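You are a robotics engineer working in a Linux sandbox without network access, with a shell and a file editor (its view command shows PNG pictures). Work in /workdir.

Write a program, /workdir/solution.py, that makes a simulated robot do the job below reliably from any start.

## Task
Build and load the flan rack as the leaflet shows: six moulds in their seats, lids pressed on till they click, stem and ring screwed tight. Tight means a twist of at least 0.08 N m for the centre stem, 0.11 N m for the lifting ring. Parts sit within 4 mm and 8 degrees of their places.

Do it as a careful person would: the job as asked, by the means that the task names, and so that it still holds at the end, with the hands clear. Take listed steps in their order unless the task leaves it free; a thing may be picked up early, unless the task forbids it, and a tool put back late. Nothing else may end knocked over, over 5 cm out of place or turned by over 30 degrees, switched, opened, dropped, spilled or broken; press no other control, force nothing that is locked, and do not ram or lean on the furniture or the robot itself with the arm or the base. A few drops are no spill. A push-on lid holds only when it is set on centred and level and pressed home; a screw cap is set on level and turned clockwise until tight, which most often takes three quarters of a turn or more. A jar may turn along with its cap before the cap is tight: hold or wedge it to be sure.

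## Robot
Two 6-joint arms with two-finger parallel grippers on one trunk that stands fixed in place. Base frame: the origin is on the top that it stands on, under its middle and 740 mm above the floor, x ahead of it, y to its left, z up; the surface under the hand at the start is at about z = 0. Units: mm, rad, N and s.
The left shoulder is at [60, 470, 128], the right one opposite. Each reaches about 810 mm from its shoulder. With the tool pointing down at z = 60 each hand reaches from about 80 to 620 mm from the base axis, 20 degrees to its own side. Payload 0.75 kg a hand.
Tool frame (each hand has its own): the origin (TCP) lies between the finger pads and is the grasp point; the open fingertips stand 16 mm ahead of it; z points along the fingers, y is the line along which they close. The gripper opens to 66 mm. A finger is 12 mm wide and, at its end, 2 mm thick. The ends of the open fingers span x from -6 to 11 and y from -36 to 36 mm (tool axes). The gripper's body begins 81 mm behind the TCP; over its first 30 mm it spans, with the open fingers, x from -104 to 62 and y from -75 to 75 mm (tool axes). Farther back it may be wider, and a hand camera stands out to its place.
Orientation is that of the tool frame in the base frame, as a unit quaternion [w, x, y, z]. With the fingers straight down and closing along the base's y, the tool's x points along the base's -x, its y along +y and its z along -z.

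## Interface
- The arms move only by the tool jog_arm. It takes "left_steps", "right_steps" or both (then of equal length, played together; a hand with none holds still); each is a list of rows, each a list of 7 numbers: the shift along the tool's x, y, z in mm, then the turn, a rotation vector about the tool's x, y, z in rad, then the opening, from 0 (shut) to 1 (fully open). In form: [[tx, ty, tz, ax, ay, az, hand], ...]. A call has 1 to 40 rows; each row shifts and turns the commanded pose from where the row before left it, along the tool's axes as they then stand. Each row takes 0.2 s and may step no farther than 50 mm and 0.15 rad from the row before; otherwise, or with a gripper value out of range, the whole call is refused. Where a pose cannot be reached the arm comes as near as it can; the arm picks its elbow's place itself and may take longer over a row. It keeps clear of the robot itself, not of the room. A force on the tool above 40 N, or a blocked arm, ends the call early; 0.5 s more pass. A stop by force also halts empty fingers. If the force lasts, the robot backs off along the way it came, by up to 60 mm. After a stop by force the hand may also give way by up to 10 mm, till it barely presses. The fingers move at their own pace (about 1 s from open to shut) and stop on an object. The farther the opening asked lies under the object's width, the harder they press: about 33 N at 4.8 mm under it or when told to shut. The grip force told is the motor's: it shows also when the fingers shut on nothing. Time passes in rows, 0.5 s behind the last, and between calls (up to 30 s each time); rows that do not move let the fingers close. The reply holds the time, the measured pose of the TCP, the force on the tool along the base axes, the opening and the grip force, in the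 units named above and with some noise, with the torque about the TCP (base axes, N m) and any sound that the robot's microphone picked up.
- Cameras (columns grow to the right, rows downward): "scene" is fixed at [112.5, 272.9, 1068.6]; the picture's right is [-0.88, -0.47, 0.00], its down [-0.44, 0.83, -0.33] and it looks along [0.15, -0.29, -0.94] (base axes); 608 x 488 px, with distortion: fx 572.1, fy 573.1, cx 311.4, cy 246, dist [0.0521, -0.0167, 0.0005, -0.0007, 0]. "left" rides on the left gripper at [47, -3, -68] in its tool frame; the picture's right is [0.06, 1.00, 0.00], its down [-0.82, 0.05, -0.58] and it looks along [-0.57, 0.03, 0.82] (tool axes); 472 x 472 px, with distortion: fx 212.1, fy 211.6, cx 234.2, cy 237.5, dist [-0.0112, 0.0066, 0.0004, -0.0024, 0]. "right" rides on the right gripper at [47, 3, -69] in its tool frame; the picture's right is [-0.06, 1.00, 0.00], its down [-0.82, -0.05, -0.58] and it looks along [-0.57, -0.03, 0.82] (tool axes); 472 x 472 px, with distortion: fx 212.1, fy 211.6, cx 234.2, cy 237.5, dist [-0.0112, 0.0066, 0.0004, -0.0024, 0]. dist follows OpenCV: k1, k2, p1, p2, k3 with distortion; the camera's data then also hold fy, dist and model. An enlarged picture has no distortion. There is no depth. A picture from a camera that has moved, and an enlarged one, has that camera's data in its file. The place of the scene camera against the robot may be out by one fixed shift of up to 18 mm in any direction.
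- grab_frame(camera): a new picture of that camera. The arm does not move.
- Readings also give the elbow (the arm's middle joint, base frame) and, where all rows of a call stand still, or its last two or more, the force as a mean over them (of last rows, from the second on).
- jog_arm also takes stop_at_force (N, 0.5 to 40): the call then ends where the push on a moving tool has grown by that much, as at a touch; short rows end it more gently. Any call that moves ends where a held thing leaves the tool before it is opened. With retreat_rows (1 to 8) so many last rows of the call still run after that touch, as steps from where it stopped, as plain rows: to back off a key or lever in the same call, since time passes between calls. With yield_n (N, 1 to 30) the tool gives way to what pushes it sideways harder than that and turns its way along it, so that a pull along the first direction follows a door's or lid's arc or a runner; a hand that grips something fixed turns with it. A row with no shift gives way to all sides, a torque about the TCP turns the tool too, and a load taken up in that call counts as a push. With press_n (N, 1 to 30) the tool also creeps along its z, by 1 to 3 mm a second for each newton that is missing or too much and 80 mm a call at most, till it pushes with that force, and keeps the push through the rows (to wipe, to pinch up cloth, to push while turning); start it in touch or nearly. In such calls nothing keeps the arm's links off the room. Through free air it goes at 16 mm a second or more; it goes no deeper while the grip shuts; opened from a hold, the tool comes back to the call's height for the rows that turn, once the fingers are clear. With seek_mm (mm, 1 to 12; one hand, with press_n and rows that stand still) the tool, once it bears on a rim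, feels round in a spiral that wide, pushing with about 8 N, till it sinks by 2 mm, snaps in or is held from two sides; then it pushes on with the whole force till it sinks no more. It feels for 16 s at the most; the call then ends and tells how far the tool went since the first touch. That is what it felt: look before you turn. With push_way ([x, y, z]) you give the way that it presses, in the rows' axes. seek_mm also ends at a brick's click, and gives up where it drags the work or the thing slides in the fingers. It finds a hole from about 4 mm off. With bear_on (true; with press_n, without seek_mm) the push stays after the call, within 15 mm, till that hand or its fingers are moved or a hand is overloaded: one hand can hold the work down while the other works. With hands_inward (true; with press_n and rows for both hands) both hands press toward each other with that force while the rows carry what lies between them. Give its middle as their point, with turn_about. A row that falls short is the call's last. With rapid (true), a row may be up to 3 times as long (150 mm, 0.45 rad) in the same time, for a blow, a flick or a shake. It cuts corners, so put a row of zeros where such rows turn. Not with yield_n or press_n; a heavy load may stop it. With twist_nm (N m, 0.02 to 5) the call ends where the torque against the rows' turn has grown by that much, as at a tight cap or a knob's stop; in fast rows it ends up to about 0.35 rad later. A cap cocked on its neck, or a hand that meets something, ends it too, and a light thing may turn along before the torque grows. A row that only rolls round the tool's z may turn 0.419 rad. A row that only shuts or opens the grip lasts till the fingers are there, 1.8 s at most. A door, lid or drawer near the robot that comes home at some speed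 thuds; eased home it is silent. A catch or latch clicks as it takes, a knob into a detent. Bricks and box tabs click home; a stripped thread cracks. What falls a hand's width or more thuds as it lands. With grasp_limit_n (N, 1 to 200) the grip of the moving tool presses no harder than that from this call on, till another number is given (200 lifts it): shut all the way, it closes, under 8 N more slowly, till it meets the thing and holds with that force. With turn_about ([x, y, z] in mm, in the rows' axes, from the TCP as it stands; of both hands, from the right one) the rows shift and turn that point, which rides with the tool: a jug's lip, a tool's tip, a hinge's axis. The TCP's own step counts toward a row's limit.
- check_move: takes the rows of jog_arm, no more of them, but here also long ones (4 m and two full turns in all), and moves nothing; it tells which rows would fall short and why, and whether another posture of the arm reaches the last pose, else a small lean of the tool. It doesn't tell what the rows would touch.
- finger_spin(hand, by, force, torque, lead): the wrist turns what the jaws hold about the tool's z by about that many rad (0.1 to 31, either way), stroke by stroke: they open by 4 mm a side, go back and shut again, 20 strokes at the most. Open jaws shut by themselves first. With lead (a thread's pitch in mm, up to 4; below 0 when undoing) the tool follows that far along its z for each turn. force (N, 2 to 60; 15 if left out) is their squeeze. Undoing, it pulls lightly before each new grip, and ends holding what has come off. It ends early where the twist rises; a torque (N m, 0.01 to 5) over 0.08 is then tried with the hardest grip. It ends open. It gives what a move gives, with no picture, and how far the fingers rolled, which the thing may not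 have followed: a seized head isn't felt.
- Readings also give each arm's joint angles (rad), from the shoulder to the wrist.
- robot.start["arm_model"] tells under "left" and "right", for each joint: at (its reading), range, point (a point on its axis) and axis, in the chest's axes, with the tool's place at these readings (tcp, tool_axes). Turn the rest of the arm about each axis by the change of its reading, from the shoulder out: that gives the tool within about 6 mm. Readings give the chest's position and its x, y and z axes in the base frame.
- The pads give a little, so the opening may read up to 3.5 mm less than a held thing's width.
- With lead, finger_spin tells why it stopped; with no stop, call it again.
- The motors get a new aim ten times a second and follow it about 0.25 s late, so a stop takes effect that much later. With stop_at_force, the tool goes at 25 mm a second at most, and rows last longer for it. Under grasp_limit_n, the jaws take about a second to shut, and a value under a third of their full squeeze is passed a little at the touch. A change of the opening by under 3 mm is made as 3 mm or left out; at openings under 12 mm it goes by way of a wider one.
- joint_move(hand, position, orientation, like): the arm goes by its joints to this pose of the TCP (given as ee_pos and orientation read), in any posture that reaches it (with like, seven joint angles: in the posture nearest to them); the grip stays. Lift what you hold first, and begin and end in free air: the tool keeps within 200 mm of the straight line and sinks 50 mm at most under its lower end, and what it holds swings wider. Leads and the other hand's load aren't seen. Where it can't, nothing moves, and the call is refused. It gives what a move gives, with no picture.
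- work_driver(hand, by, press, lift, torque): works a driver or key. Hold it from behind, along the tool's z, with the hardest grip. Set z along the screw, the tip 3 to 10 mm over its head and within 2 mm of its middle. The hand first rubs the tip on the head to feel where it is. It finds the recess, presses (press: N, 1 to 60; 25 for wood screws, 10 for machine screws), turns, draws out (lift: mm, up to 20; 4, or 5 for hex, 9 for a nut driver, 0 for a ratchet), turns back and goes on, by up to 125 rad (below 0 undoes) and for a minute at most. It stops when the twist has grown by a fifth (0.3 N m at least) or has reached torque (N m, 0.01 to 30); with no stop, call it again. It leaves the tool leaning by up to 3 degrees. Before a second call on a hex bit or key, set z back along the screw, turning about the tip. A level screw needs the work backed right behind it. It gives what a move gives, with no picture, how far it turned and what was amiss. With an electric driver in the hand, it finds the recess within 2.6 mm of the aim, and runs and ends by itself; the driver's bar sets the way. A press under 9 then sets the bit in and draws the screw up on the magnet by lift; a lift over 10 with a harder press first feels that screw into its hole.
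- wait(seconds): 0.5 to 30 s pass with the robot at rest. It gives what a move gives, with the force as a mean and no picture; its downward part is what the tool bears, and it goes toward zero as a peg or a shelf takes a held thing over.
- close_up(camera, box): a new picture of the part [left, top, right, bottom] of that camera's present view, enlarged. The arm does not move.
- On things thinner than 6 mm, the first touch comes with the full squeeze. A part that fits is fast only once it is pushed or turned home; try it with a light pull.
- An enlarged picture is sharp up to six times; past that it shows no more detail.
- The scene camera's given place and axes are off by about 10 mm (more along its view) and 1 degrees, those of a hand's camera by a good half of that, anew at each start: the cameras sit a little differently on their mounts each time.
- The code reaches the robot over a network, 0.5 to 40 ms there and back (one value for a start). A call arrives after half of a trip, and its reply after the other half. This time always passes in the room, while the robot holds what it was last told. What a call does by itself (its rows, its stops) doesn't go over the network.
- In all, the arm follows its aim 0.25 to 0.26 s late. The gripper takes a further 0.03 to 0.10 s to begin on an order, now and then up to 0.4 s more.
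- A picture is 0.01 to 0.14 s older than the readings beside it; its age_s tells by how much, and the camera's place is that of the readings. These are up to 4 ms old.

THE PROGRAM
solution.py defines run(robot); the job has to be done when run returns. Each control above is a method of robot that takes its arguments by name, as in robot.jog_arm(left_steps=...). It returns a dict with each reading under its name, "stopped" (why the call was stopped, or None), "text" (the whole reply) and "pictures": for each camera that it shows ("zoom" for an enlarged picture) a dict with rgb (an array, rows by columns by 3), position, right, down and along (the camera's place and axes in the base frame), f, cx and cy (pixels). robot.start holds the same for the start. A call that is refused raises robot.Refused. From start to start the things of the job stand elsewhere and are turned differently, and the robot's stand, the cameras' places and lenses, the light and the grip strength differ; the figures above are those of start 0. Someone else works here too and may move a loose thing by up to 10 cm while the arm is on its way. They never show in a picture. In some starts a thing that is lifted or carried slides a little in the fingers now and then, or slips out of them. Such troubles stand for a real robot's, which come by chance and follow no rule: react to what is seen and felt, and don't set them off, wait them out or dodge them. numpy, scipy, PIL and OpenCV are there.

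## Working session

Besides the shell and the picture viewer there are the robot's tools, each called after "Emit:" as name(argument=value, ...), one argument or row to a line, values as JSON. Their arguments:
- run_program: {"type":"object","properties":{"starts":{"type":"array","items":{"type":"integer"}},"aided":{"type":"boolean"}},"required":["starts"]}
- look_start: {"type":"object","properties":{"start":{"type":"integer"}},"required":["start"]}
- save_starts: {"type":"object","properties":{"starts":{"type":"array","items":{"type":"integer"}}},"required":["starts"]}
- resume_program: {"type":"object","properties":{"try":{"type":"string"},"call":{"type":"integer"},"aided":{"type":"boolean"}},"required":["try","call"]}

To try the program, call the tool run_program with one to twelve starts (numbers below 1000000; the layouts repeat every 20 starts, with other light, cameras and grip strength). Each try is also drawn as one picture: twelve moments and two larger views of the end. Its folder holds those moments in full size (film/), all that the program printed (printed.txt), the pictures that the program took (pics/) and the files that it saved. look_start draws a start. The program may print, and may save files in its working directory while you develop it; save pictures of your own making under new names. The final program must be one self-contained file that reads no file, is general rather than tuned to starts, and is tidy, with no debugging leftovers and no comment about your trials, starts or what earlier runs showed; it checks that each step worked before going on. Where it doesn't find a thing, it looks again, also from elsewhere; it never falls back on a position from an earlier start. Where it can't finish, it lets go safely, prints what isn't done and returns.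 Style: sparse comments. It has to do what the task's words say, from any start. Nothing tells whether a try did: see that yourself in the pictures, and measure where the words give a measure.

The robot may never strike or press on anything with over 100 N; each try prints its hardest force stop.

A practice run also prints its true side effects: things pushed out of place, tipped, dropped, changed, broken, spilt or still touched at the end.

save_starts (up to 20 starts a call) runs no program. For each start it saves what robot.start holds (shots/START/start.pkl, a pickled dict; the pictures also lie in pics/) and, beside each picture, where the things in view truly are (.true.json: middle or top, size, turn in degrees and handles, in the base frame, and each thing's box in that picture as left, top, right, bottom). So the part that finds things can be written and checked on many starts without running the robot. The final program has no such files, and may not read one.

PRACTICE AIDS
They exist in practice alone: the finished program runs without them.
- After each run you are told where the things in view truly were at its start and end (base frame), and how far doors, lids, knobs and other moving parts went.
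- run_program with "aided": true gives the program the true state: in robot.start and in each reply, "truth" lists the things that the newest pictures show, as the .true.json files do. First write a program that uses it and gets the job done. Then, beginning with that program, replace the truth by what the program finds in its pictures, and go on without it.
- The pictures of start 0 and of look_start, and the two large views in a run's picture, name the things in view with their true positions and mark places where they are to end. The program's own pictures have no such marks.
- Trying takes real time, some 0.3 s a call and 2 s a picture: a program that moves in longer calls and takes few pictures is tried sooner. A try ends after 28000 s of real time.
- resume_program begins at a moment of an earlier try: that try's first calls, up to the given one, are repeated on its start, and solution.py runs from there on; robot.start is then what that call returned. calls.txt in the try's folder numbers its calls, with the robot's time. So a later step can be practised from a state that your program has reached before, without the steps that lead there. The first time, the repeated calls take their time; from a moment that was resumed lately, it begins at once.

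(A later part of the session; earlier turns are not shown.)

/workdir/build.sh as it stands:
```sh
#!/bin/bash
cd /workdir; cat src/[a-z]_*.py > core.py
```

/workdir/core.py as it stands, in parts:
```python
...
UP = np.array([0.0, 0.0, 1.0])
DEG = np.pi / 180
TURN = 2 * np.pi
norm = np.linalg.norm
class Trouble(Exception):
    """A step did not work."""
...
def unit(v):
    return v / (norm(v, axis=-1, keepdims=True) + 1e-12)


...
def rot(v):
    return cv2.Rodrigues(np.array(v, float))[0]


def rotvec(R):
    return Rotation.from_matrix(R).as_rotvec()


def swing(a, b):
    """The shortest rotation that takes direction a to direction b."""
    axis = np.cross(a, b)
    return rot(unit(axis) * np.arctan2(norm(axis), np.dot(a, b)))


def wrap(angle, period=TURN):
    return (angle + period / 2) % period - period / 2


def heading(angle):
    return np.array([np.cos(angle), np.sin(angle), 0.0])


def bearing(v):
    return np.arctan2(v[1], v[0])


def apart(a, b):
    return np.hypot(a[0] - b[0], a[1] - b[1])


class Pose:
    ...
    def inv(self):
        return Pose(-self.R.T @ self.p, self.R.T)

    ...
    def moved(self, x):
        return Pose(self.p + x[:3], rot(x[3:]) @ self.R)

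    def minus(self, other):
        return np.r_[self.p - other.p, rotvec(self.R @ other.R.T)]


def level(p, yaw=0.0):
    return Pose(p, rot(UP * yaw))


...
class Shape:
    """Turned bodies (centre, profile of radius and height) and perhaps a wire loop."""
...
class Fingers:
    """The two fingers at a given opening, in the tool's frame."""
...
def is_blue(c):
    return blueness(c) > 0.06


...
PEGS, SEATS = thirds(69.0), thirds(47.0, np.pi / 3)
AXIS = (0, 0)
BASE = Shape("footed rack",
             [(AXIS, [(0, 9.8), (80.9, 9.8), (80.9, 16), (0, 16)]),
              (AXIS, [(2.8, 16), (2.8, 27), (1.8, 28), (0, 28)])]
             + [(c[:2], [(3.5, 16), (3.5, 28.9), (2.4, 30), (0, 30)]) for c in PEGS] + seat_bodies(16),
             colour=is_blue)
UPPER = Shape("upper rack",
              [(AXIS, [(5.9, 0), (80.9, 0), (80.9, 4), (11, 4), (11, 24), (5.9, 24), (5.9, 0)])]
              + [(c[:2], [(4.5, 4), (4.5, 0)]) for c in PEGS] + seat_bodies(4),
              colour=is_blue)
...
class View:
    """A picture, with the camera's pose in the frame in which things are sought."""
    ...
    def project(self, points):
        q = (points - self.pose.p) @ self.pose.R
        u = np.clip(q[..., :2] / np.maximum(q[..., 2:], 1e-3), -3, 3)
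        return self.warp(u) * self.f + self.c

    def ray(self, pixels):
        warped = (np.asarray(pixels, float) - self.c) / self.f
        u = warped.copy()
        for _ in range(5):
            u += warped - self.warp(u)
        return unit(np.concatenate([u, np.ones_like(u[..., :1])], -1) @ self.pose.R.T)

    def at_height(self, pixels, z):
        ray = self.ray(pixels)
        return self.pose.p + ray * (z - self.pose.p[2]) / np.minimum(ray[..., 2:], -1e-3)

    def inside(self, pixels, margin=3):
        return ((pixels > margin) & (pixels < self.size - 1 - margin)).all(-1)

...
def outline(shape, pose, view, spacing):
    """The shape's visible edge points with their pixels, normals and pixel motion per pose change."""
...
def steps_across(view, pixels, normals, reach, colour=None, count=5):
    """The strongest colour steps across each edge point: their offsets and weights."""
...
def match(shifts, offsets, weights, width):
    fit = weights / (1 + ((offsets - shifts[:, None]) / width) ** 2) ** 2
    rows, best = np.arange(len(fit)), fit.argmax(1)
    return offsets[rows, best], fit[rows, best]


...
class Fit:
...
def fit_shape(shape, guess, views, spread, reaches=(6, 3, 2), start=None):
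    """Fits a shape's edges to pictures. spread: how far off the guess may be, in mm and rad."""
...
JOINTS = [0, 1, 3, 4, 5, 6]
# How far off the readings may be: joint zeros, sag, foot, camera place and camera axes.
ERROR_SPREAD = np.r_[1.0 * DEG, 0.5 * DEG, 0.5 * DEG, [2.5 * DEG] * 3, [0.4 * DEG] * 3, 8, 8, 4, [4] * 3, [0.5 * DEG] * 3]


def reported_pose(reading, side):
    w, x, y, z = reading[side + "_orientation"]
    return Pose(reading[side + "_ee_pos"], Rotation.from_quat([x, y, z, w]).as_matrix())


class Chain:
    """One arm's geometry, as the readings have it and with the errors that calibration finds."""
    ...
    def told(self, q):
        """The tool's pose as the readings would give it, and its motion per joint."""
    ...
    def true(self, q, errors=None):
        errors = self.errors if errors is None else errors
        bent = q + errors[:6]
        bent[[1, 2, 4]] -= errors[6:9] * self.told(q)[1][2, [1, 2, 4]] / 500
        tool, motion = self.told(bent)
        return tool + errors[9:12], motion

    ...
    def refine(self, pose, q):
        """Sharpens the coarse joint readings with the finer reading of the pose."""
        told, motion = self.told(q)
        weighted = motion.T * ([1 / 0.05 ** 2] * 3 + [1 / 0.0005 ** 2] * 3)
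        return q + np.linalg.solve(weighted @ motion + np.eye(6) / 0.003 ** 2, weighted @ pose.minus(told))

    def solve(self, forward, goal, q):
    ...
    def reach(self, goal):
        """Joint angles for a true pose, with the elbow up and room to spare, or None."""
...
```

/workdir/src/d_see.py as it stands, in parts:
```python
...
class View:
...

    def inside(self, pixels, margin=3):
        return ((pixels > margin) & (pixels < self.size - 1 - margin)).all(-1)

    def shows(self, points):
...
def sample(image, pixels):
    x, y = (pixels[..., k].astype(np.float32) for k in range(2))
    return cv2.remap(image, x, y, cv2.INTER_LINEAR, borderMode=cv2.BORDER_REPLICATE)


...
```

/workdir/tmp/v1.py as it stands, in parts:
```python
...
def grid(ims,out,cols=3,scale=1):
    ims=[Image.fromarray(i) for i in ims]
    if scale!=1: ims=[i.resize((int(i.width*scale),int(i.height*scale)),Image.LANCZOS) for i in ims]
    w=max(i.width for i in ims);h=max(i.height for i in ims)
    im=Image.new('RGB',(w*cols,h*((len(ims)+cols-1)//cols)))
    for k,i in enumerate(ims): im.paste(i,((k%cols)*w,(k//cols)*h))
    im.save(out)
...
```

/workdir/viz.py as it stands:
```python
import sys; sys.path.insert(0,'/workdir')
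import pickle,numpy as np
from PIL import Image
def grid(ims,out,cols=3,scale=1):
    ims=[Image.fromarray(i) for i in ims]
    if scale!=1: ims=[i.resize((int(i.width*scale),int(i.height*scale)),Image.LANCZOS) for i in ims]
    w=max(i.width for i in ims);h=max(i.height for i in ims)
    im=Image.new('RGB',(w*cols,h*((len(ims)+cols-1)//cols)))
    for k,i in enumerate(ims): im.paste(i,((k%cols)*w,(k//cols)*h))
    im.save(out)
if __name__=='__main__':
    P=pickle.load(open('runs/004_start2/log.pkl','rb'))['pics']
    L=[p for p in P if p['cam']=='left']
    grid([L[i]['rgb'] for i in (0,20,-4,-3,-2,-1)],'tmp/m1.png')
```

```bash
cd /workdir; cat >> src/c_parts.py <<'E'
STEM = Shape("stem", [(AXIS, [(0, 0), (6.7, 0), (6.7, 66), (4.8, 66), (4.8, 124.3), (3.8, 125.4), (2.8, 125.4),
                              (2.8, 134.5), (1.8, 135.5), (0, 135.5)])])
RING = Shape("ring", [(AXIS, [(4.2, 0), (11, 0), (11, 15.5), (0, 15.5)])], loop=(31.2, 17, 2.9))
E
cat > src/e_find.py <<'E'


# ---------------------------------------------------------------- finding things

def quick_score(shape, pose, view):
    _, pixels, normals, _ = outline(shape, pose, view, 7)
    if len(pixels) < 12:
        return 0.0
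    return match(np.zeros(len(pixels)), *steps_across(view, pixels, normals, 3, shape.colour), 2.5)[1].mean()


def find_racks(view):
    """Both racks' poses from their blue rims, which needs only a rough camera pose."""
    blue = is_blue(cv2.GaussianBlur(view.rgb, (0, 0), 1.0)).astype(np.uint8)
    found = {}
    for contour in cv2.findContours(blue, cv2.RETR_EXTERNAL, cv2.CHAIN_APPROX_NONE)[0]:
        if cv2.contourArea(contour) < 2500:
            continue
        pixels = contour[::2, 0].astype(float)
        rim = view.at_height(pixels, 14)
        inward = unit(np.cross(np.roll(rim, -4, 0) - np.roll(rim, 4, 0), -UP))
        votes = rim - BASE.radius * inward
        free = view.inside(pixels) & (norm(rim - view.pose.p, axis=1) < 600)
        for _ in range(2):
            close = (norm(votes[:, None] - votes, axis=2) < 20) & free & free[:, None]
            chosen = close[close.sum(1).argmax()]
            if chosen.sum() < 30:
                break
            free &= ~chosen
            plate = fit_rim(view, pixels[chosen], votes[chosen].mean(0))
            for shape, top in ((BASE, 16), (UPPER, 4)):
                guesses = [plate @ level(-top * UP, yaw) for yaw in np.arange(0, 120, 8) * DEG]
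                guess = max(guesses, key=lambda pose: quick_score(shape, pose, view))
                fit = fit_shape(shape, guess, [view], [5, 5, 8, 0.06, 0.06, 0.08], (8, 5, 3, 2))
                if fit.score > max(0.33, found.get(shape, Fit(None)).score) and fit.count > 150:
                    found[shape] = fit
    return found


def fit_rim(view, pixels, centre):
    rays = view.ray(pixels)

    def misses(x):
        plate = Pose(centre).moved(np.r_[x, 0])
        eye, d = plate.inv(view.pose.p), rays @ plate.R
        return np.r_[norm(eye[:2] - d[:, :2] * eye[2] / d[:, 2:], axis=1) - BASE.radius, x[2] / 8, x[3:] / 0.05]

    x = least_squares(misses, np.zeros(5), loss="cauchy", f_scale=2, x_scale=[1, 1, 1, 0.01, 0.01], max_nfev=20).x
    return Pose(centre).moved(np.r_[x, 0])
E
cat >> src/f_chain.py <<'E'

    def calibrate(self, sightings, fingers, known=None):
        """Finds the errors from the footed rack's and the fingers' poses in the camera; gives the rack's pose."""
        first = known or self.true(sightings[0][0])[0] @ self.mount() @ sightings[0][1]
        turns = [(self.true(q)[0] @ self.mount() @ seen).yaw - first.yaw for q, seen in sightings]
        turns = [turn - wrap(turn, TURN / 3) for turn in turns]

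        def rack(x, turn=0.0):
            return level([*(first.p[:2] + x[:2]), 0], first.yaw + x[2] / 100 + turn)

        def misses(x):
            errors = x[3:] * ERROR_SPREAD
            mount = self.mount(errors)
            views = [(self.true(q, errors)[0] @ mount @ seen).minus(rack(x, turn)) / SIGHTING_SPREAD
                     for (q, seen), turn in zip(sightings, turns)]
            grip = (mount @ fingers).minus(Pose()) / [0.25, 0.2, 0.3, 0.02, 0.02, 0.004]
            return np.r_[np.ravel(views), grip, x[3:], x[:3] / (0.5 if known else 100)]

        x = least_squares(misses, np.r_[np.zeros(3), self.errors / ERROR_SPREAD], max_nfev=4).x
        best = least_squares(misses, x, loss="cauchy", f_scale=3, max_nfev=12)
        self.errors = best.x[3:] * ERROR_SPREAD
        fitting = np.abs(best.fun[:6 * len(sightings)]).reshape(-1, 6).max(1) < 6
        return rack(best.x), fitting
E
python3 - <<'E'
s=open('/workdir/src/f_chain.py').read()
s=s.replace('''

def reported_pose''','''SIGHTING_SPREAD = np.array([0.25, 0.25, 0.3, 0.003, 0.003, 0.002])


def reported_pose''',1)
s=s.replace('''[0.5 * DEG] * 3]
SIGHT''','''[0.5 * DEG] * 3]
SIGHT''')
open('/workdir/src/f_chain.py','w').write(s)
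E
cat > src/g_arm.py <<'E'


# ---------------------------------------------------------------- one arm

FULL_OPENING = 66.0
PLAY = np.array([5, 10, 9, 3, 3, 6]) / 1000  # how far friction lets each joint trail its aim


def pointing(yaw, lean=0.0):
    """Fingers down, the camera facing along yaw, and the fingertips swung that way by lean."""
    return rot(UP * yaw) @ rot([0, np.pi - lean, 0])


class Arm:
    def __init__(self, robot, side):
        self.robot, self.side = robot, side
        self.chain = Chain(robot.start, side)
        self.read(robot.start)
        self.aim = self.q.copy()
        self.grip = self.opening
        self.held = None

    def read(self, reading):
        side = self.side
        self.q = self.chain.refine(reported_pose(reading, side), np.array(reading[side + "_joint angles"])[JOINTS])
        self.opening = reading[side + "_opening"]
        self.force = np.array(reading.get(side + "_mean force", reading[side + "_ft_force"]))

    @property
    def pose(self):
        return self.chain.true(self.q)[0]

    def look(self, at=None, span=None):
        """A picture; with a point and a span in mm, an enlarged one of that place."""
        if at is None:
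            picture = self.robot.grab_frame(camera=self.side)["pictures"][self.side]
        else:
            lens = View(self.robot.start["pictures"][self.side], self.pose @ self.chain.mount())
            depth = max((at - lens.pose.p) @ lens.pose.axis, 30)
            half = np.clip(span * lens.f[0] / depth / 2, 42, 230)
            middle = np.clip(lens.project(at), half, lens.size - 1 - half)
            box = [int(v) for v in (*(middle - half), *(middle + half))]
            picture = self.robot.close_up(camera=self.side, box=box)["pictures"]["zoom"]
        view = View(picture)
        self.q = self.chain.refine(view.told @ self.chain.told_mount.inv, self.q)
        view.pose = self.pose @ self.chain.mount()
        view.blockers = [(Fingers(self.opening), self.pose)]
        return view

    def send(self, aims, **options):
        """Plays joint aims as rows. Gives the last reply."""
        rows, last = [], self.chain.told(self.aim)[0]
        for q in aims:
            pose = self.chain.told(q)[0]
            step = last.inv @ pose
            rows.append([*map(float, np.r_[step.p, rotvec(step.R)]), float(self.grip / FULL_OPENING)])
            last = pose
        way = np.vstack([self.aim, aims])
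        for first in range(0, len(rows), 40):
            reply = self.robot.jog_arm(**{self.side + "_steps": rows[first:first + 40]}, **options)
            self.read(reply)
            if reply["stopped"]:
                self.aim = self.q.copy()
                return reply
        recent = way[-1] - way[max(-5, -len(way))]
        trail = np.where(np.abs(recent) > 4 * PLAY, (way[-1] - self.q + np.sign(recent) * PLAY) / 2, way[-1] - self.q)
        self.aim = self.q + np.clip(trail, -1.8 * PLAY, 1.8 * PLAY)
        return reply

    def line(self, a, b, speed):
        """Joint angles along a straight way of the fingertips from a to b, or None."""
        start, end = self.chain.true(a)[0], self.chain.true(b)[0]
        bend = rotvec(swing(start.axis, end.axis))
        roll = abs(rotvec(end.R.T @ rot(bend) @ start.R)[2]) + abs(b[5] - a[5])
        count = int(max(norm(end.p - start.p) / speed, (norm(bend) + min(roll, abs(b[5] - a[5]) + 0.8)) / 0.11)) + 1
        ease = np.minimum(np.minimum(np.arange(count + 1) + 1, np.arange(count + 1)[::-1] + 1), 2) if count > 1 else [1]
        q, way = a, []
        for s in np.cumsum(ease) / np.sum(ease):
            now = self.chain.true(q)[0]
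            goal = Pose(start.p + s * (end.p - start.p), swing(now.axis, rot(s * bend) @ start.axis) @ now.R)
            q = self.chain.solve(self.chain.true, goal, q)
            if q is None:
                return None
            q = np.r_[q[:5], a[5] + s * (b[5] - a[5])]
            way.append(q)
        return way[:-1] + [b]

    def in_steps(self, way):
        """The same way with no step longer than a row may be."""
        steps, last = [], self.aim
        for q in way:
            step = self.chain.told(q)[0].minus(self.chain.told(last)[0])
            count = int(max(norm(step[:3]) / 46, norm(step[3:]) / 0.135, np.abs(q - last).max() / 0.25)) + 1
            steps += list(np.linspace(last, q, count + 1)[1:])
            last = q
        return steps

    def go(self, *goals, speed=35, **options):
        """Straight from pose to pose, each joint aimed past its end by its friction."""
        way = [self.q]
        for goal in goals:
            q = self.chain.reach(goal)
            line = None if q is None else self.line(way[-1], q, speed)
            if line is None:
                raise Trouble("a pose is out of reach")
            way += line
        trail, aims = self.aim - self.q, []
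        for before, q in zip(way, way[1:]):
            trail = np.where(np.abs(q - before) > 0.001, 0.8 * np.sign(q - before) * PLAY, trail)
            aims.append(q + trail)
        return self.send(self.in_steps(aims) + aims[-1:], **options)

    def nudge(self, change):
        """Turns joints by small angles, taking up their play."""
        trail = (self.aim - self.q) * np.sign(change)
        slack = np.maximum(0.8 * PLAY - trail, 0.1 * PLAY)
        self.send(self.in_steps([self.aim + change + np.sign(change) * slack]))

    def settle(self, goal, point=(0, 0, 0), tolerance=0.3):
        """Brings a point that rides with the tool exactly over its goal; the wrist makes the last corrections."""
        wrist_only = 0
        for _ in range(14):
            pose, motion = self.chain.true(self.q)
            miss = np.r_[goal(point) - pose(point), goal.minus(pose)[3:]]
            motion[:3] += np.cross(motion[3:].T, pose(point) - pose.p).T
            rough = np.linalg.solve(motion, miss)
            near = np.abs(rough[:3]).max() < 0.004 and abs(miss[2]) < 1.5 and norm(miss[3:5]) < 0.02
            if not near and wrist_only < 4:
                self.nudge(np.where(np.abs(rough) > 0.002, rough, 0))
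                wrist_only += 1
                continue
            if norm(miss[:2]) < tolerance and abs(miss[5]) < 0.006:
                break
            fine = np.linalg.solve(motion[[0, 1, 5], 3:], miss[[0, 1, 5]])
            self.nudge(np.r_[0, 0, 0, np.where(np.abs(fine) > [0.0006, 0.0006, 0.003], fine, 0)])
        return norm((goal(point) - self.pose(point))[:2])

    def set_grip(self, width, **options):
        self.grip = width
        return self.send([self.aim], **options)

    def viewpoint(self, target, yaw, lean, distance, off=12 * DEG):
        """The tool pose from which the target shows clear of the fingers."""
        R = pointing(yaw, lean)
        return Pose(target - R @ (self.chain.mount().p + distance * np.array([-np.sin(off), 0, np.cos(off)])), R)
E
./build.sh
cat > solution.py <<'E'
import sys; sys.path.insert(0,'/workdir')
from core import *
import pickle,time,traceback
np.set_printoptions(precision=2,suppress=True,linewidth=200)
def sight(arm):
    v=arm.look();f=find_racks(v).get(BASE)
    return v,f
def calibrate(arm,centre,known=None):
    S=[];V=[];out=bearing(centre-arm.chain.shoulder)
    far=apart(centre,arm.chain.shoulder)
    for yaw,lean,side,dist in ((0,0,0,270),(-70,0,15,230),(-70,0,-15,260),(0,25,0,220),(0,0,20,240),(70,0,15,260),(70,0,-15,230),(0,-15,0,220),(0,0,-20,240),(0,10,0,190)):
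        for extra in range(0,50,5):
            base=arm.viewpoint(centre,out+yaw*DEG,lean*DEG-10*DEG,dist)
            turn=rot(np.cross(heading(out),UP)*extra*DEG)@rot(heading(out)*side*DEG)
            goal=Pose(centre+turn@(base.p-centre),turn@base.R)
            goal.p[2]=max(goal.p[2],185)
            if arm.chain.reach(goal) is not None:break
        arm.go(goal);v,f=sight(arm)
        V.append(v)
        if f: S.append((arm.q.copy(),v.pose.inv@f.pose))
        print(extra,f and round(f.score,2),end='; ')
    for v in V: v.pose=arm.chain.told_mount;v.blockers=[]
    ff=fit_shape(Fingers(arm.opening),Pose(),V[::2],[5,5,5,.01,.01,.015],(24,12,6,3,2))
    t=time.time();rack,ok=arm.chain.calibrate(S,arm.chain.told_mount.inv@ff.pose,known)
    print('\n',arm.side,round(ff.score,2),rack.p,ok.sum(),len(ok),arm.chain.errors*np.r_[[57.3]*9,[1]*6,[57.3]*3],round(time.time()-t,1))
    return rack
def run(robot):
  try:
    L,R=Arm(robot,'left'),Arm(robot,'right');out={'views':[]}
    R.go(Pose([250,-330,230],pointing(0)))
    L.go(Pose([240,90,230],pointing(0)))
    v,f=sight(L);c=f.pose.p*[1,1,0]
    rack=calibrate(L,c)
    def survey(arm,spots):
        for x,y,yaw in spots:
            arm.go(Pose([x,y,215],pointing(yaw*DEG)))
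            for at in (None,):
                v=arm.look();v.rgb=v.rgb.astype(np.uint8);out['views'].append((arm.side,v))
            for box in ([0,0,256,256],[215,0,471,256]):
                z=View(robot.close_up(camera=arm.side,box=box)['pictures']['zoom'],v.pose);z.blockers=v.blockers;z.rgb=z.rgb.astype(np.uint8);out['views'].append((arm.side,z))
    survey(L,[(390,230,0),(390,420,0),(230,400,0),(230,220,0)])
    L.go(Pose([250,330,230],pointing(0)))
    calibrate(R,c,rack)
    survey(R,[(360,-130,0),(390,-380,0),(240,-380,0),(130,-200,0)])
    out['chains']=(L.chain,R.chain);out['rack']=rack
    pickle.dump(out,open('survey.pkl','wb'))
    rng=np.random.default_rng(0);s=''
    for k in range(5):
        g=Pose([230,-30,110]+rng.normal(0,15,3),pointing(rng.uniform(-1,3)));R.go(g+UP*30,g);e0=R.pose.minus(g)
        t=time.time();e=R.settle(g,(0,0,40));t=time.time()-t;s+=f'{e0[:3]}>{e:.2f} {R.pose.minus(g)[2]:.1f} {norm(R.pose.minus(g)[3:])/DEG:.1f} {t:.0f}s; '
    print(s)
  except Exception: print(traceback.format_exc()[-700:])
E
```

```text
(no output)
```

Emit:
run_program(
  starts=[0,1],
)

```text
start 0: the program ran to its end; ended at 4 s after 3 calls; force stops 0; side effects: none; picture: runs/006_start0/film.png
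truly, at the start (base frame, mm): footed flan rack middle [307.0, 53.0, 15.0], turned 88.0 degrees; pillar middle [285.0, 190.0, 47.0], turned -90.0 degrees; pillar middle [375.0, 190.0, 47.0], turned -90.0 degrees; pillar middle [465.0, 190.0, 47.0], turned -90.0 degrees; upper flan rack middle [402.0, -151.0, 20.0], turned -96.0 degrees; flan mould middle [280.0, 365.0, 28.0], turned -90.0 degrees; flan mould middle [264.0, 267.0, 28.0], turned 45.0 degrees; flan mould middle [375.0, 365.0, 28.0], turned -90.0 degrees; flan mould middle [375.0, 277.0, 28.0], turned -90.0 degrees; flan mould middle [470.0, 365.0, 28.0], turned -90.0 degrees; flan mould middle [470.0, 277.0, 28.0], turned -90.0 degrees; stem sleeve middle [374.0, -266.0, 25.0], turned -169.0 degrees; mould lid middle [302.0, -377.0, 19.0], turned -87.0 degrees; mould lid middle [306.0, -467.0, 19.0], turned -87.0 degrees; mould lid middle [381.0, -329.0, 19.0], turned 86.0 degrees; mould lid middle [401.0, -463.0, 19.0], turned -87.0 degrees
truly, at the end (base frame, mm): footed flan rack middle [307.0, 53.0, 15.0], turned 88.0 degrees; pillar middle [285.0, 190.0, 47.0], turned -90.0 degrees; pillar middle [375.0, 190.0, 47.0], turned -90.0 degrees; pillar middle [465.0, 190.0, 47.0], turned -90.0 degrees; upper flan rack middle [402.0, -151.0, 20.0], turned -96.0 degrees; flan mould middle [280.0, 365.0, 28.0], turned -90.0 degrees; flan mould middle [264.0, 267.0, 28.0], turned 45.0 degrees; flan mould middle [375.0, 365.0, 28.0], turned -90.0 degrees; flan mould middle [375.0, 277.0, 28.0], turned -90.0 degrees; flan mould middle [470.0, 365.0, 28.0], turned -90.0 degrees; flan mould middle [470.0, 277.0, 28.0], turned -90.0 degrees; stem sleeve middle [374.0, -266.0, 25.0], turned -169.0 degrees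; mould lid middle [302.0, -377.0, 19.0], turned -87.0 degrees; mould lid middle [306.0, -467.0, 19.0], turned -87.0 degrees; mould lid middle [381.0, -329.0, 19.0], turned 86.0 degrees; mould lid middle [401.0, -463.0, 19.0], turned -87.0 degrees
Traceback (most recent call last):
  File "solution.py", line 32, in run
    v,f=sight(L);c=f.pose.p*[1,1,0]
                   ^^^^^^
AttributeError: 'NoneType' object has no attribute 'pose'

start 1: the program ran to its end; ended at 4 s after 3 calls; force stops 0; side effects: none; picture: runs/006_start1/film.png
truly, at the start (base frame, mm): footed flan rack middle [228.0, 24.0, 15.0], turned 170.0 degrees; pillar middle [225.0, 228.0, 47.0], turned -91.0 degrees; pillar middle [315.0, 228.0, 47.0], turned -91.0 degrees; pillar middle [405.0, 227.0, 47.0], turned -91.0 degrees; upper flan rack middle [424.0, -6.0, 20.0], turned -90.0 degrees; flan mould middle [222.0, 403.0, 28.0], turned -91.0 degrees; flan mould middle [221.0, 315.0, 28.0], turned -91.0 degrees; flan mould middle [317.0, 403.0, 28.0], turned -91.0 degrees; flan mould middle [316.0, 315.0, 28.0], turned -91.0 degrees; flan mould middle [412.0, 402.0, 28.0], turned -91.0 degrees; flan mould middle [411.0, 314.0, 28.0], turned -91.0 degrees; stem sleeve middle [315.0, -195.0, 9.0], turned 171.0 degrees; mould lid middle [253.0, -325.0, 19.0], turned -95.0 degrees; mould lid middle [246.0, -415.0, 19.0], turned -95.0 degrees; mould lid middle [348.0, -333.0, 19.0], turned -95.0 degrees; mould lid middle [340.0, -422.0, 19.0], turned -95.0 degrees
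truly, at the end (base frame, mm): footed flan rack middle [228.0, 24.0, 15.0], turned 170.0 degrees; pillar middle [225.0, 228.0, 47.0], turned -91.0 degrees; pillar middle [315.0, 228.0, 47.0], turned -91.0 degrees; pillar middle [405.0, 227.0, 47.0], turned -91.0 degrees; upper flan rack middle [424.0, -6.0, 20.0], turned -90.0 degrees; flan mould middle [222.0, 403.0, 28.0], turned -91.0 degrees; flan mould middle [221.0, 315.0, 28.0], turned -91.0 degrees; flan mould middle [317.0, 403.0, 28.0], turned -91.0 degrees; flan mould middle [316.0, 315.0, 28.0], turned -91.0 degrees; flan mould middle [412.0, 402.0, 28.0], turned -91.0 degrees; flan mould middle [411.0, 314.0, 28.0], turned -91.0 degrees; stem sleeve middle [315.0, -195.0, 9.0], turned 171.0 degrees; mould lid middle [253.0, -325.0, 19.0], turned -95.0 degrees; mould lid middle [246.0, -415.0, 19.0], turned -95.0 degrees; mould lid middle [348.0, -333.0, 19.0], turned -95.0 degrees; mould lid middle [340.0, -422.0, 19.0], turned -95.0 degrees
Traceback (most recent call last):
  File "solution.py", line 32, in run
    v,f=sight(L);c=f.pose.p*[1,1,0]
                   ^^^^^^
AttributeError: 'NoneType' object has no attribute 'pose'
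```

```bash
cd /workdir; ls runs/006_start0/pics; cat runs/006_start0/pics/*left*.json | tail -c 900; cat >> dev.py <<'E'
from PIL import Image
def loadview(png):
    j=json.load(open(png[:-4]+'.json'));j['rgb']=np.array(Image.open(png).convert('RGB'));return View(j)
E
cat > tmp/r1.py <<'E'
from dev import *
ims=[]
for sn in (0,1):
    v=loadview(sorted(glob.glob(f'runs/006_start{sn}/pics/*left.png'))[-1])
    ims+=[v.rgb.astype(np.uint8),np.dstack([is_blue(v.rgb).astype(np.uint8)*255]*3)]
    print({k.name:(f.score,f.count,f.pose.p) for k,f in find_racks(v).items()})
grid(ims,'tmp/m1.png',4,.7)
E
python3 -m tmp.r1
```

```text
000_left.json
000_left.png
000_right.json
000_right.png
000_scene.json
000_scene.png
003_left.json
003_left.png
{"position": [298.5, 67.5, 284.8], "right": [-0.0529, 0.9984, 0.0203], "down": [0.8261, 0.0323, 0.5626], "along": [0.561, 0.0464, -0.8265], "f": 212.1, "cx": 234.2, "cy": 237.5, "fy": 211.6, "dist": [-0.0112, 0.0066, 0.0004, -0.0024, 0], "model": "radial", "age_s": 0.093}{"position": [192.7, 87.3, 296.4], "right": [-0.0578, 0.9983, 0.0067], "down": [0.814, 0.0433, 0.5791], "along": [0.5779, 0.0389, -0.8152], "f": 212.1, "cx": 234.2, "cy": 237.5, "fy": 211.6, "dist": [-0.0112, 0.0066, 0.0004, -0.0024, 0], "model": "radial", "age_s": 0.104}{}
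{}
```

View /workdir/tmp/m1.png

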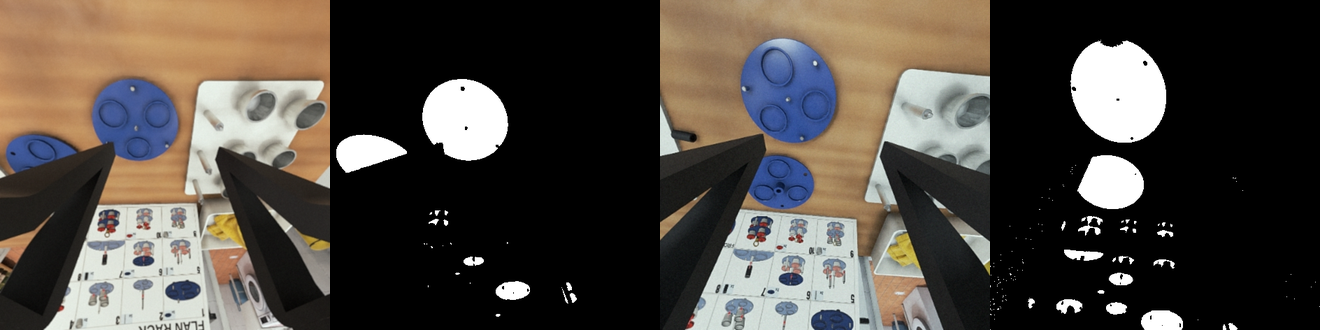

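```bash
cd /workdir; sed -i 's/votes = rim - BASE.radius \* inward/votes = rim + BASE.radius * inward/; s/inward = unit(np.cross(np.roll(rim, -4, 0) - np.roll(rim, 4, 0), -UP))/inward = unit(np.cross(UP, np.roll(rim, -4, 0) - np.roll(rim, 4, 0)))/' src/e_find.py; ./build.sh; python3 -m tmp.r1
cat > tmp/r2.py <<'E'
from dev import *
import time
for sn in (0,2,5,14):
    P=[p for p in pickle.load(open(f'runs/004_start{sn}/log.pkl','rb'))['pics'] if p['tag']=='cal']
    t=time.time();s=[]
    for p in P[::2]:
        r=find_racks(View(p));s.append('/'.join(f"{r[k].score:.2f}" if k in r else '-' for k in(BASE,UPPER)))
    print(sn,round((time.time()-t)/len(s),2),*s)
E
python3 -m tmp.r2
```

```text
{'footed rack': (np.float64(0.4852079422504725), 474, array([298.77,  41.11,   1.25])), 'upper rack': (np.float64(0.4626314520509466), 431, array([299.23,  41.86,  13.36]))}
{'footed rack': (np.float64(0.5695263869731226), 467, array([246.72,  32.53,   5.29])), 'upper rack': (np.float64(0.5396006649119727), 354, array([441.93,  -2.14,  25.36]))}
0 0.28 0.51/0.46 0.44/0.41 0.51/0.47 0.49/0.57 0.48/0.43 0.50/0.46 0.50/0.56 0.46/0.42 0.47/0.54 0.51/0.49 0.47/0.44 0.45/0.42 0.47/0.45 0.52/0.53 0.45/0.41 0.50/0.48 0.43/0.41 0.40/0.46 0.44/0.43
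2 0.29 0.56/0.64 0.56/0.66 0.60/0.65 0.54/0.51 0.54/0.59 0.56/0.56 0.58/0.55 0.54/0.64 0.51/0.47 0.58/0.65 0.57/0.54 0.57/0.55 0.55/0.57 0.60/0.55 0.49/0.44 0.56/0.55 0.53/0.50 0.51/0.63 0.53/0.61
5 0.3 0.48/0.52 0.45/0.55 0.48/0.53 0.47/0.41 0.50/0.53 0.42/0.50 0.47/0.43 0.46/0.52 0.45/0.43 0.48/0.54 0.47/0.57 0.45/0.42 0.49/0.58 0.49/0.47 0.48/0.44 0.49/0.49 0.44/0.46 0.46/0.55 0.53/0.49
14 0.31 0.57/0.61 0.49/0.61 0.56/0.64 0.60/0.55 0.58/0.61 0.53/0.63 0.59/0.54 0.51/0.53 0.60/0.56 0.58/0.53 0.59/0.61 0.59/0.55 0.59/0.63 0.56/0.50 0.59/0.54 0.57/0.53 0.60/0.55 0.55/0.61 0.60/0.56
```

```bash
cd /workdir; python3 - <<'E'
s=open('src/e_find.py').read()
a=s.index("            for shape, top in");b=s.index("    return found")
s=s[:a]+'''            fits = {}
            for shape, top in ((BASE, 16), (UPPER, 4)):
                guesses = [plate @ level(-top * UP, yaw) for yaw in np.arange(0, 120, 8) * DEG]
                guess = max(guesses, key=lambda pose: quick_score(shape, pose, view))
                fits[shape] = fit_shape(shape, guess, [view], [5, 5, 8, 0.06, 0.06, 0.08], (8, 5, 3, 2))
            pins = fits[BASE].pose(np.array([0 * UP, *PEGS]) + 26 * UP)
            bright = (view.colours(pins).min(1) > 100) & view.shows(pins)
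            shape = BASE if fits[BASE].score + 0.03 * (bright.sum() - 1.5) > fits[UPPER].score else UPPER
            if fits[shape].score > max(0.33, found.get(shape, Fit(None)).score) and fits[shape].count > 150:
                found[shape] = fits[shape]
'''+s[b:]
open('src/e_find.py','w').write(s)
s=open('src/d_see.py').read()
s=s.replace('''    def inside(self''','''    def colours(self, points):
        return sample(self.rgb, self.project(points)[None])[0]

    def inside(self''')
open('src/d_see.py','w').write(s)
E
./build.sh;python3 -m tmp.r1; python3 -m tmp.r2 | cut -c1-200
```

```text
{'footed rack': (np.float64(0.4852079422504725), 474, array([298.77,  41.11,   1.25]))}
{'upper rack': (np.float64(0.5396006649119727), 354, array([441.93,  -2.14,  25.36])), 'footed rack': (np.float64(0.5695263869731226), 467, array([246.72,  32.53,   5.29]))}
0 0.3 0.51/- 0.44/- 0.51/- 0.49/0.57 0.48/- 0.50/- 0.50/0.56 0.46/0.42 0.47/0.54 0.51/0.49 0.47/- 0.45/0.39 0.47/- 0.52/0.53 0.45/- 0.50/- 0.43/0.40 0.40/0.46 0.44/0.43
2 0.35 0.56/0.64 0.56/0.66 0.60/0.65 0.54/0.41 0.54/0.59 0.56/0.56 0.58/0.46 0.54/0.64 0.51/0.40 0.58/0.65 0.57/0.45 0.57/- 0.55/0.57 0.60/- 0.49/- 0.56/- 0.53/- 0.49/0.63 0.53/0.61
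5 0.36 0.48/0.52 -/0.55 0.48/0.53 0.47/0.40 0.50/0.53 -/0.50 0.47/0.42 0.46/0.52 0.45/0.39 0.48/0.54 0.46/0.57 0.45/0.42 0.49/0.58 0.49/- 0.48/- 0.49/- 0.44/0.46 0.39/0.55 0.53/0.47
14 0.34 0.57/0.61 0.45/0.61 0.56/0.64 0.60/0.39 0.58/0.61 0.53/0.63 0.59/0.37 0.51/0.53 0.60/0.36 0.58/0.52 0.59/0.61 0.59/0.36 0.59/0.63 0.56/- 0.59/- 0.57/- 0.60/0.47 0.55/0.61 0.60/0.55
```

Emit:
run_program(
  starts=[0,1],
)

```text
start 0: the program ran to its end; ended at 179 s after 139 calls; force stops 0; side effects: none; picture: runs/007_start0/film.png
truly, at the start (base frame, mm): footed flan rack middle [307.0, 53.0, 15.0], turned 88.0 degrees; pillar middle [285.0, 190.0, 47.0], turned -90.0 degrees; pillar middle [375.0, 190.0, 47.0], turned -90.0 degrees; pillar middle [465.0, 190.0, 47.0], turned -90.0 degrees; upper flan rack middle [402.0, -151.0, 20.0], turned -96.0 degrees; flan mould middle [280.0, 365.0, 28.0], turned -90.0 degrees; flan mould middle [264.0, 267.0, 28.0], turned 45.0 degrees; flan mould middle [375.0, 365.0, 28.0], turned -90.0 degrees; flan mould middle [375.0, 277.0, 28.0], turned -90.0 degrees; flan mould middle [470.0, 365.0, 28.0], turned -90.0 degrees; flan mould middle [470.0, 277.0, 28.0], turned -90.0 degrees; stem sleeve middle [374.0, -266.0, 25.0], turned -169.0 degrees; mould lid middle [302.0, -377.0, 19.0], turned -87.0 degrees; mould lid middle [306.0, -467.0, 19.0], turned -87.0 degrees; mould lid middle [381.0, -329.0, 19.0], turned 86.0 degrees; mould lid middle [401.0, -463.0, 19.0], turned -87.0 degrees
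truly, at the end (base frame, mm): footed flan rack middle [307.0, 53.0, 15.0], turned 88.0 degrees; pillar middle [285.0, 190.0, 47.0], turned -90.0 degrees; pillar middle [375.0, 190.0, 47.0], turned -90.0 degrees; pillar middle [465.0, 190.0, 47.0], turned -90.0 degrees; upper flan rack middle [402.0, -151.0, 20.0], turned -96.0 degrees; flan mould middle [280.0, 365.0, 28.0], turned -90.0 degrees; flan mould middle [264.0, 267.0, 28.0], turned 45.0 degrees; flan mould middle [375.0, 365.0, 28.0], turned -90.0 degrees; flan mould middle [375.0, 277.0, 28.0], turned -90.0 degrees; flan mould middle [470.0, 365.0, 28.0], turned -90.0 degrees; flan mould middle [470.0, 277.0, 28.0], turned -90.0 degrees; stem sleeve middle [374.0, -266.0, 25.0], turned -169.0 degrees; mould lid middle [302.0, -377.0, 19.0], turned -87.0 degrees; mould lid middle [306.0, -467.0, 19.0], turned -87.0 degrees; mould lid middle [381.0, -329.0, 19.0], turned 86.0 degrees; mould lid middle [401.0, -463.0, 19.0], turned -87.0 degrees
5 0.53; 0 0.53; 0 0.54; 0 0.54; 5 0.53; 0 0.55; 0 0.53; 20 0.53; 5 0.52; 0 0.52; 
 left 0.89 [308.73  57.72   0.  ] 10 10 [ 0.01  0.03  0.02 -2.65  1.19 -2.05 -0.04  0.04 -0.05 -0.07 -0.11 -0.44  3.5  -2.83  1.34 -0.95 -0.42  0.2 ] 0.6
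15 0.53; 10 0.53; 10 0.54; 0 0.53; 15 0.54; 10 0.52; 10 0.52; 30 0.52; 15 0.53; 5 0.51; 
 right 0.88 [308.72  57.71   0.  ] 9 10 [ 0.21 -0.13  0.12  0.92 -0.74 -2.42 -0.09 -0.06 -0.11  3.19  1.74 -1.15 -2.89  3.6   1.84  0.06  0.4   0.41] 0.6
[-1.47 -0.07 -3.01]>1.53 1.8 0.6 12s; [0.13 1.23 0.71]>0.32 -1.3 0.3 12s; [-4.15  2.93  1.72]>2.23 -1.2 0.7 10s; [0.98 0.87 0.68]>0.06 -0.1 0.4 3s; [-1.55  1.21  0.65]>0.28 0.4 0.2 9s;

start 1: the program ran to its end; ended at 180 s after 137 calls; force stops 0; side effects: none; picture: runs/007_start1/film.png
truly, at the start (base frame, mm): footed flan rack middle [228.0, 24.0, 15.0], turned 170.0 degrees; pillar middle [225.0, 228.0, 47.0], turned -91.0 degrees; pillar middle [315.0, 228.0, 47.0], turned -91.0 degrees; pillar middle [405.0, 227.0, 47.0], turned -91.0 degrees; upper flan rack middle [424.0, -6.0, 20.0], turned -90.0 degrees; flan mould middle [222.0, 403.0, 28.0], turned -91.0 degrees; flan mould middle [221.0, 315.0, 28.0], turned -91.0 degrees; flan mould middle [317.0, 403.0, 28.0], turned -91.0 degrees; flan mould middle [316.0, 315.0, 28.0], turned -91.0 degrees; flan mould middle [412.0, 402.0, 28.0], turned -91.0 degrees; flan mould middle [411.0, 314.0, 28.0], turned -91.0 degrees; stem sleeve middle [315.0, -195.0, 9.0], turned 171.0 degrees; mould lid middle [253.0, -325.0, 19.0], turned -95.0 degrees; mould lid middle [246.0, -415.0, 19.0], turned -95.0 degrees; mould lid middle [348.0, -333.0, 19.0], turned -95.0 degrees; mould lid middle [340.0, -422.0, 19.0], turned -95.0 degrees
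truly, at the end (base frame, mm): footed flan rack middle [228.0, 24.0, 15.0], turned 170.0 degrees; pillar middle [225.0, 228.0, 47.0], turned -91.0 degrees; pillar middle [315.0, 228.0, 47.0], turned -91.0 degrees; pillar middle [405.0, 227.0, 47.0], turned -91.0 degrees; upper flan rack middle [424.0, -6.0, 20.0], turned -90.0 degrees; flan mould middle [222.0, 403.0, 28.0], turned -91.0 degrees; flan mould middle [221.0, 315.0, 28.0], turned -91.0 degrees; flan mould middle [317.0, 403.0, 28.0], turned -91.0 degrees; flan mould middle [316.0, 315.0, 28.0], turned -91.0 degrees; flan mould middle [412.0, 402.0, 28.0], turned -91.0 degrees; flan mould middle [411.0, 314.0, 28.0], turned -91.0 degrees; stem sleeve middle [315.0, -195.0, 9.0], turned 171.0 degrees; mould lid middle [253.0, -325.0, 19.0], turned -95.0 degrees; mould lid middle [246.0, -415.0, 19.0], turned -95.0 degrees; mould lid middle [476.0, -325.0, 19.0], turned 76.0 degrees; mould lid middle [482.0, -446.0, 17.0], turned -120.0 degrees
0 0.52; 0 0.55; 0 0.59; 0 0.59; 0 0.57; 0 0.57; 0 0.6; 15 0.56; 0 0.59; 0 0.58; 
 left 0.88 [219.31  16.32   0.  ] 9 10 [-0.14 -0.21  0.1   5.05 -0.23 -0.91 -0.01 -0.13 -0.11  0.17  0.11 -0.33 -4.84 -0.5   9.94 -0.22 -0.16 -0.16] 0.9
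10 0.51; 5 0.49; 5 0.52; 0 0.53; 15 0.52; 5 0.51; 5 0.51; 25 0.53; 15 0.52; 0 0.52; 
 right 0.87 [219.36  16.33   0.  ] 10 10 [ -0.9   -0.28   0.44  -1.09  -1.6   -2.51  -0.21   0.13  -0.11 -22.28  -2.95  -0.37   2.37   3.67  -7.24   0.28  -0.29   0.14] 0.6
[ 0.98 -0.62 -3.13]>0.20 -4.0 0.2 7s; [ 2.07 -1.58  1.37]>1.97 0.6 1.2 12s; [-1.58 -0.09  5.51]>0.20 1.2 0.5 9s; [0.38 0.21 1.73]>0.04 -0.9 0.2 6s; [ 0.32  0.8  -2.78]>0.04 3.5 0.2 12s;
```

```bash
cd /workdir; python3 - <<'E'
s=open('solution.py').read()
a=s.index("    rng=np.random");b=s.index("  except Exception")
s=s[:a]+'''    R.go(Pose([230,-30,130],pointing(1.2)));log=[];q0=R.aim.copy()
    def raw(q):
        aim=R.aim.copy();R.send([q]);R.aim=q;log.append((q.copy(),R.q.copy(),R.force))
    for j,st in ((0,1),(1,2),(2,2),(3,1),(4,1)):
        for sg,n in ((1,14),(-1,20),(1,6)):
            for i in range(n): raw(R.aim+np.eye(6)[j]*st*sg/1000)
    pickle.dump(log,open('fric.pkl','wb'))
'''+s[b:]
s=s.replace("        print(extra,f and round(f.score,2),end='; ')\n","").replace("print('\\n',arm.side,round(ff.score,2),rack.p,ok.sum(),len(ok),arm.chain.errors*np.r_[[57.3]*9,[1]*6,[57.3]*3],round(time.time()-t,1))","print(arm.side,round(ff.score,2),rack.p,ok.sum(),len(ok))")
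open('solution.py','w').write(s)
E
```

```text
(no output)
```

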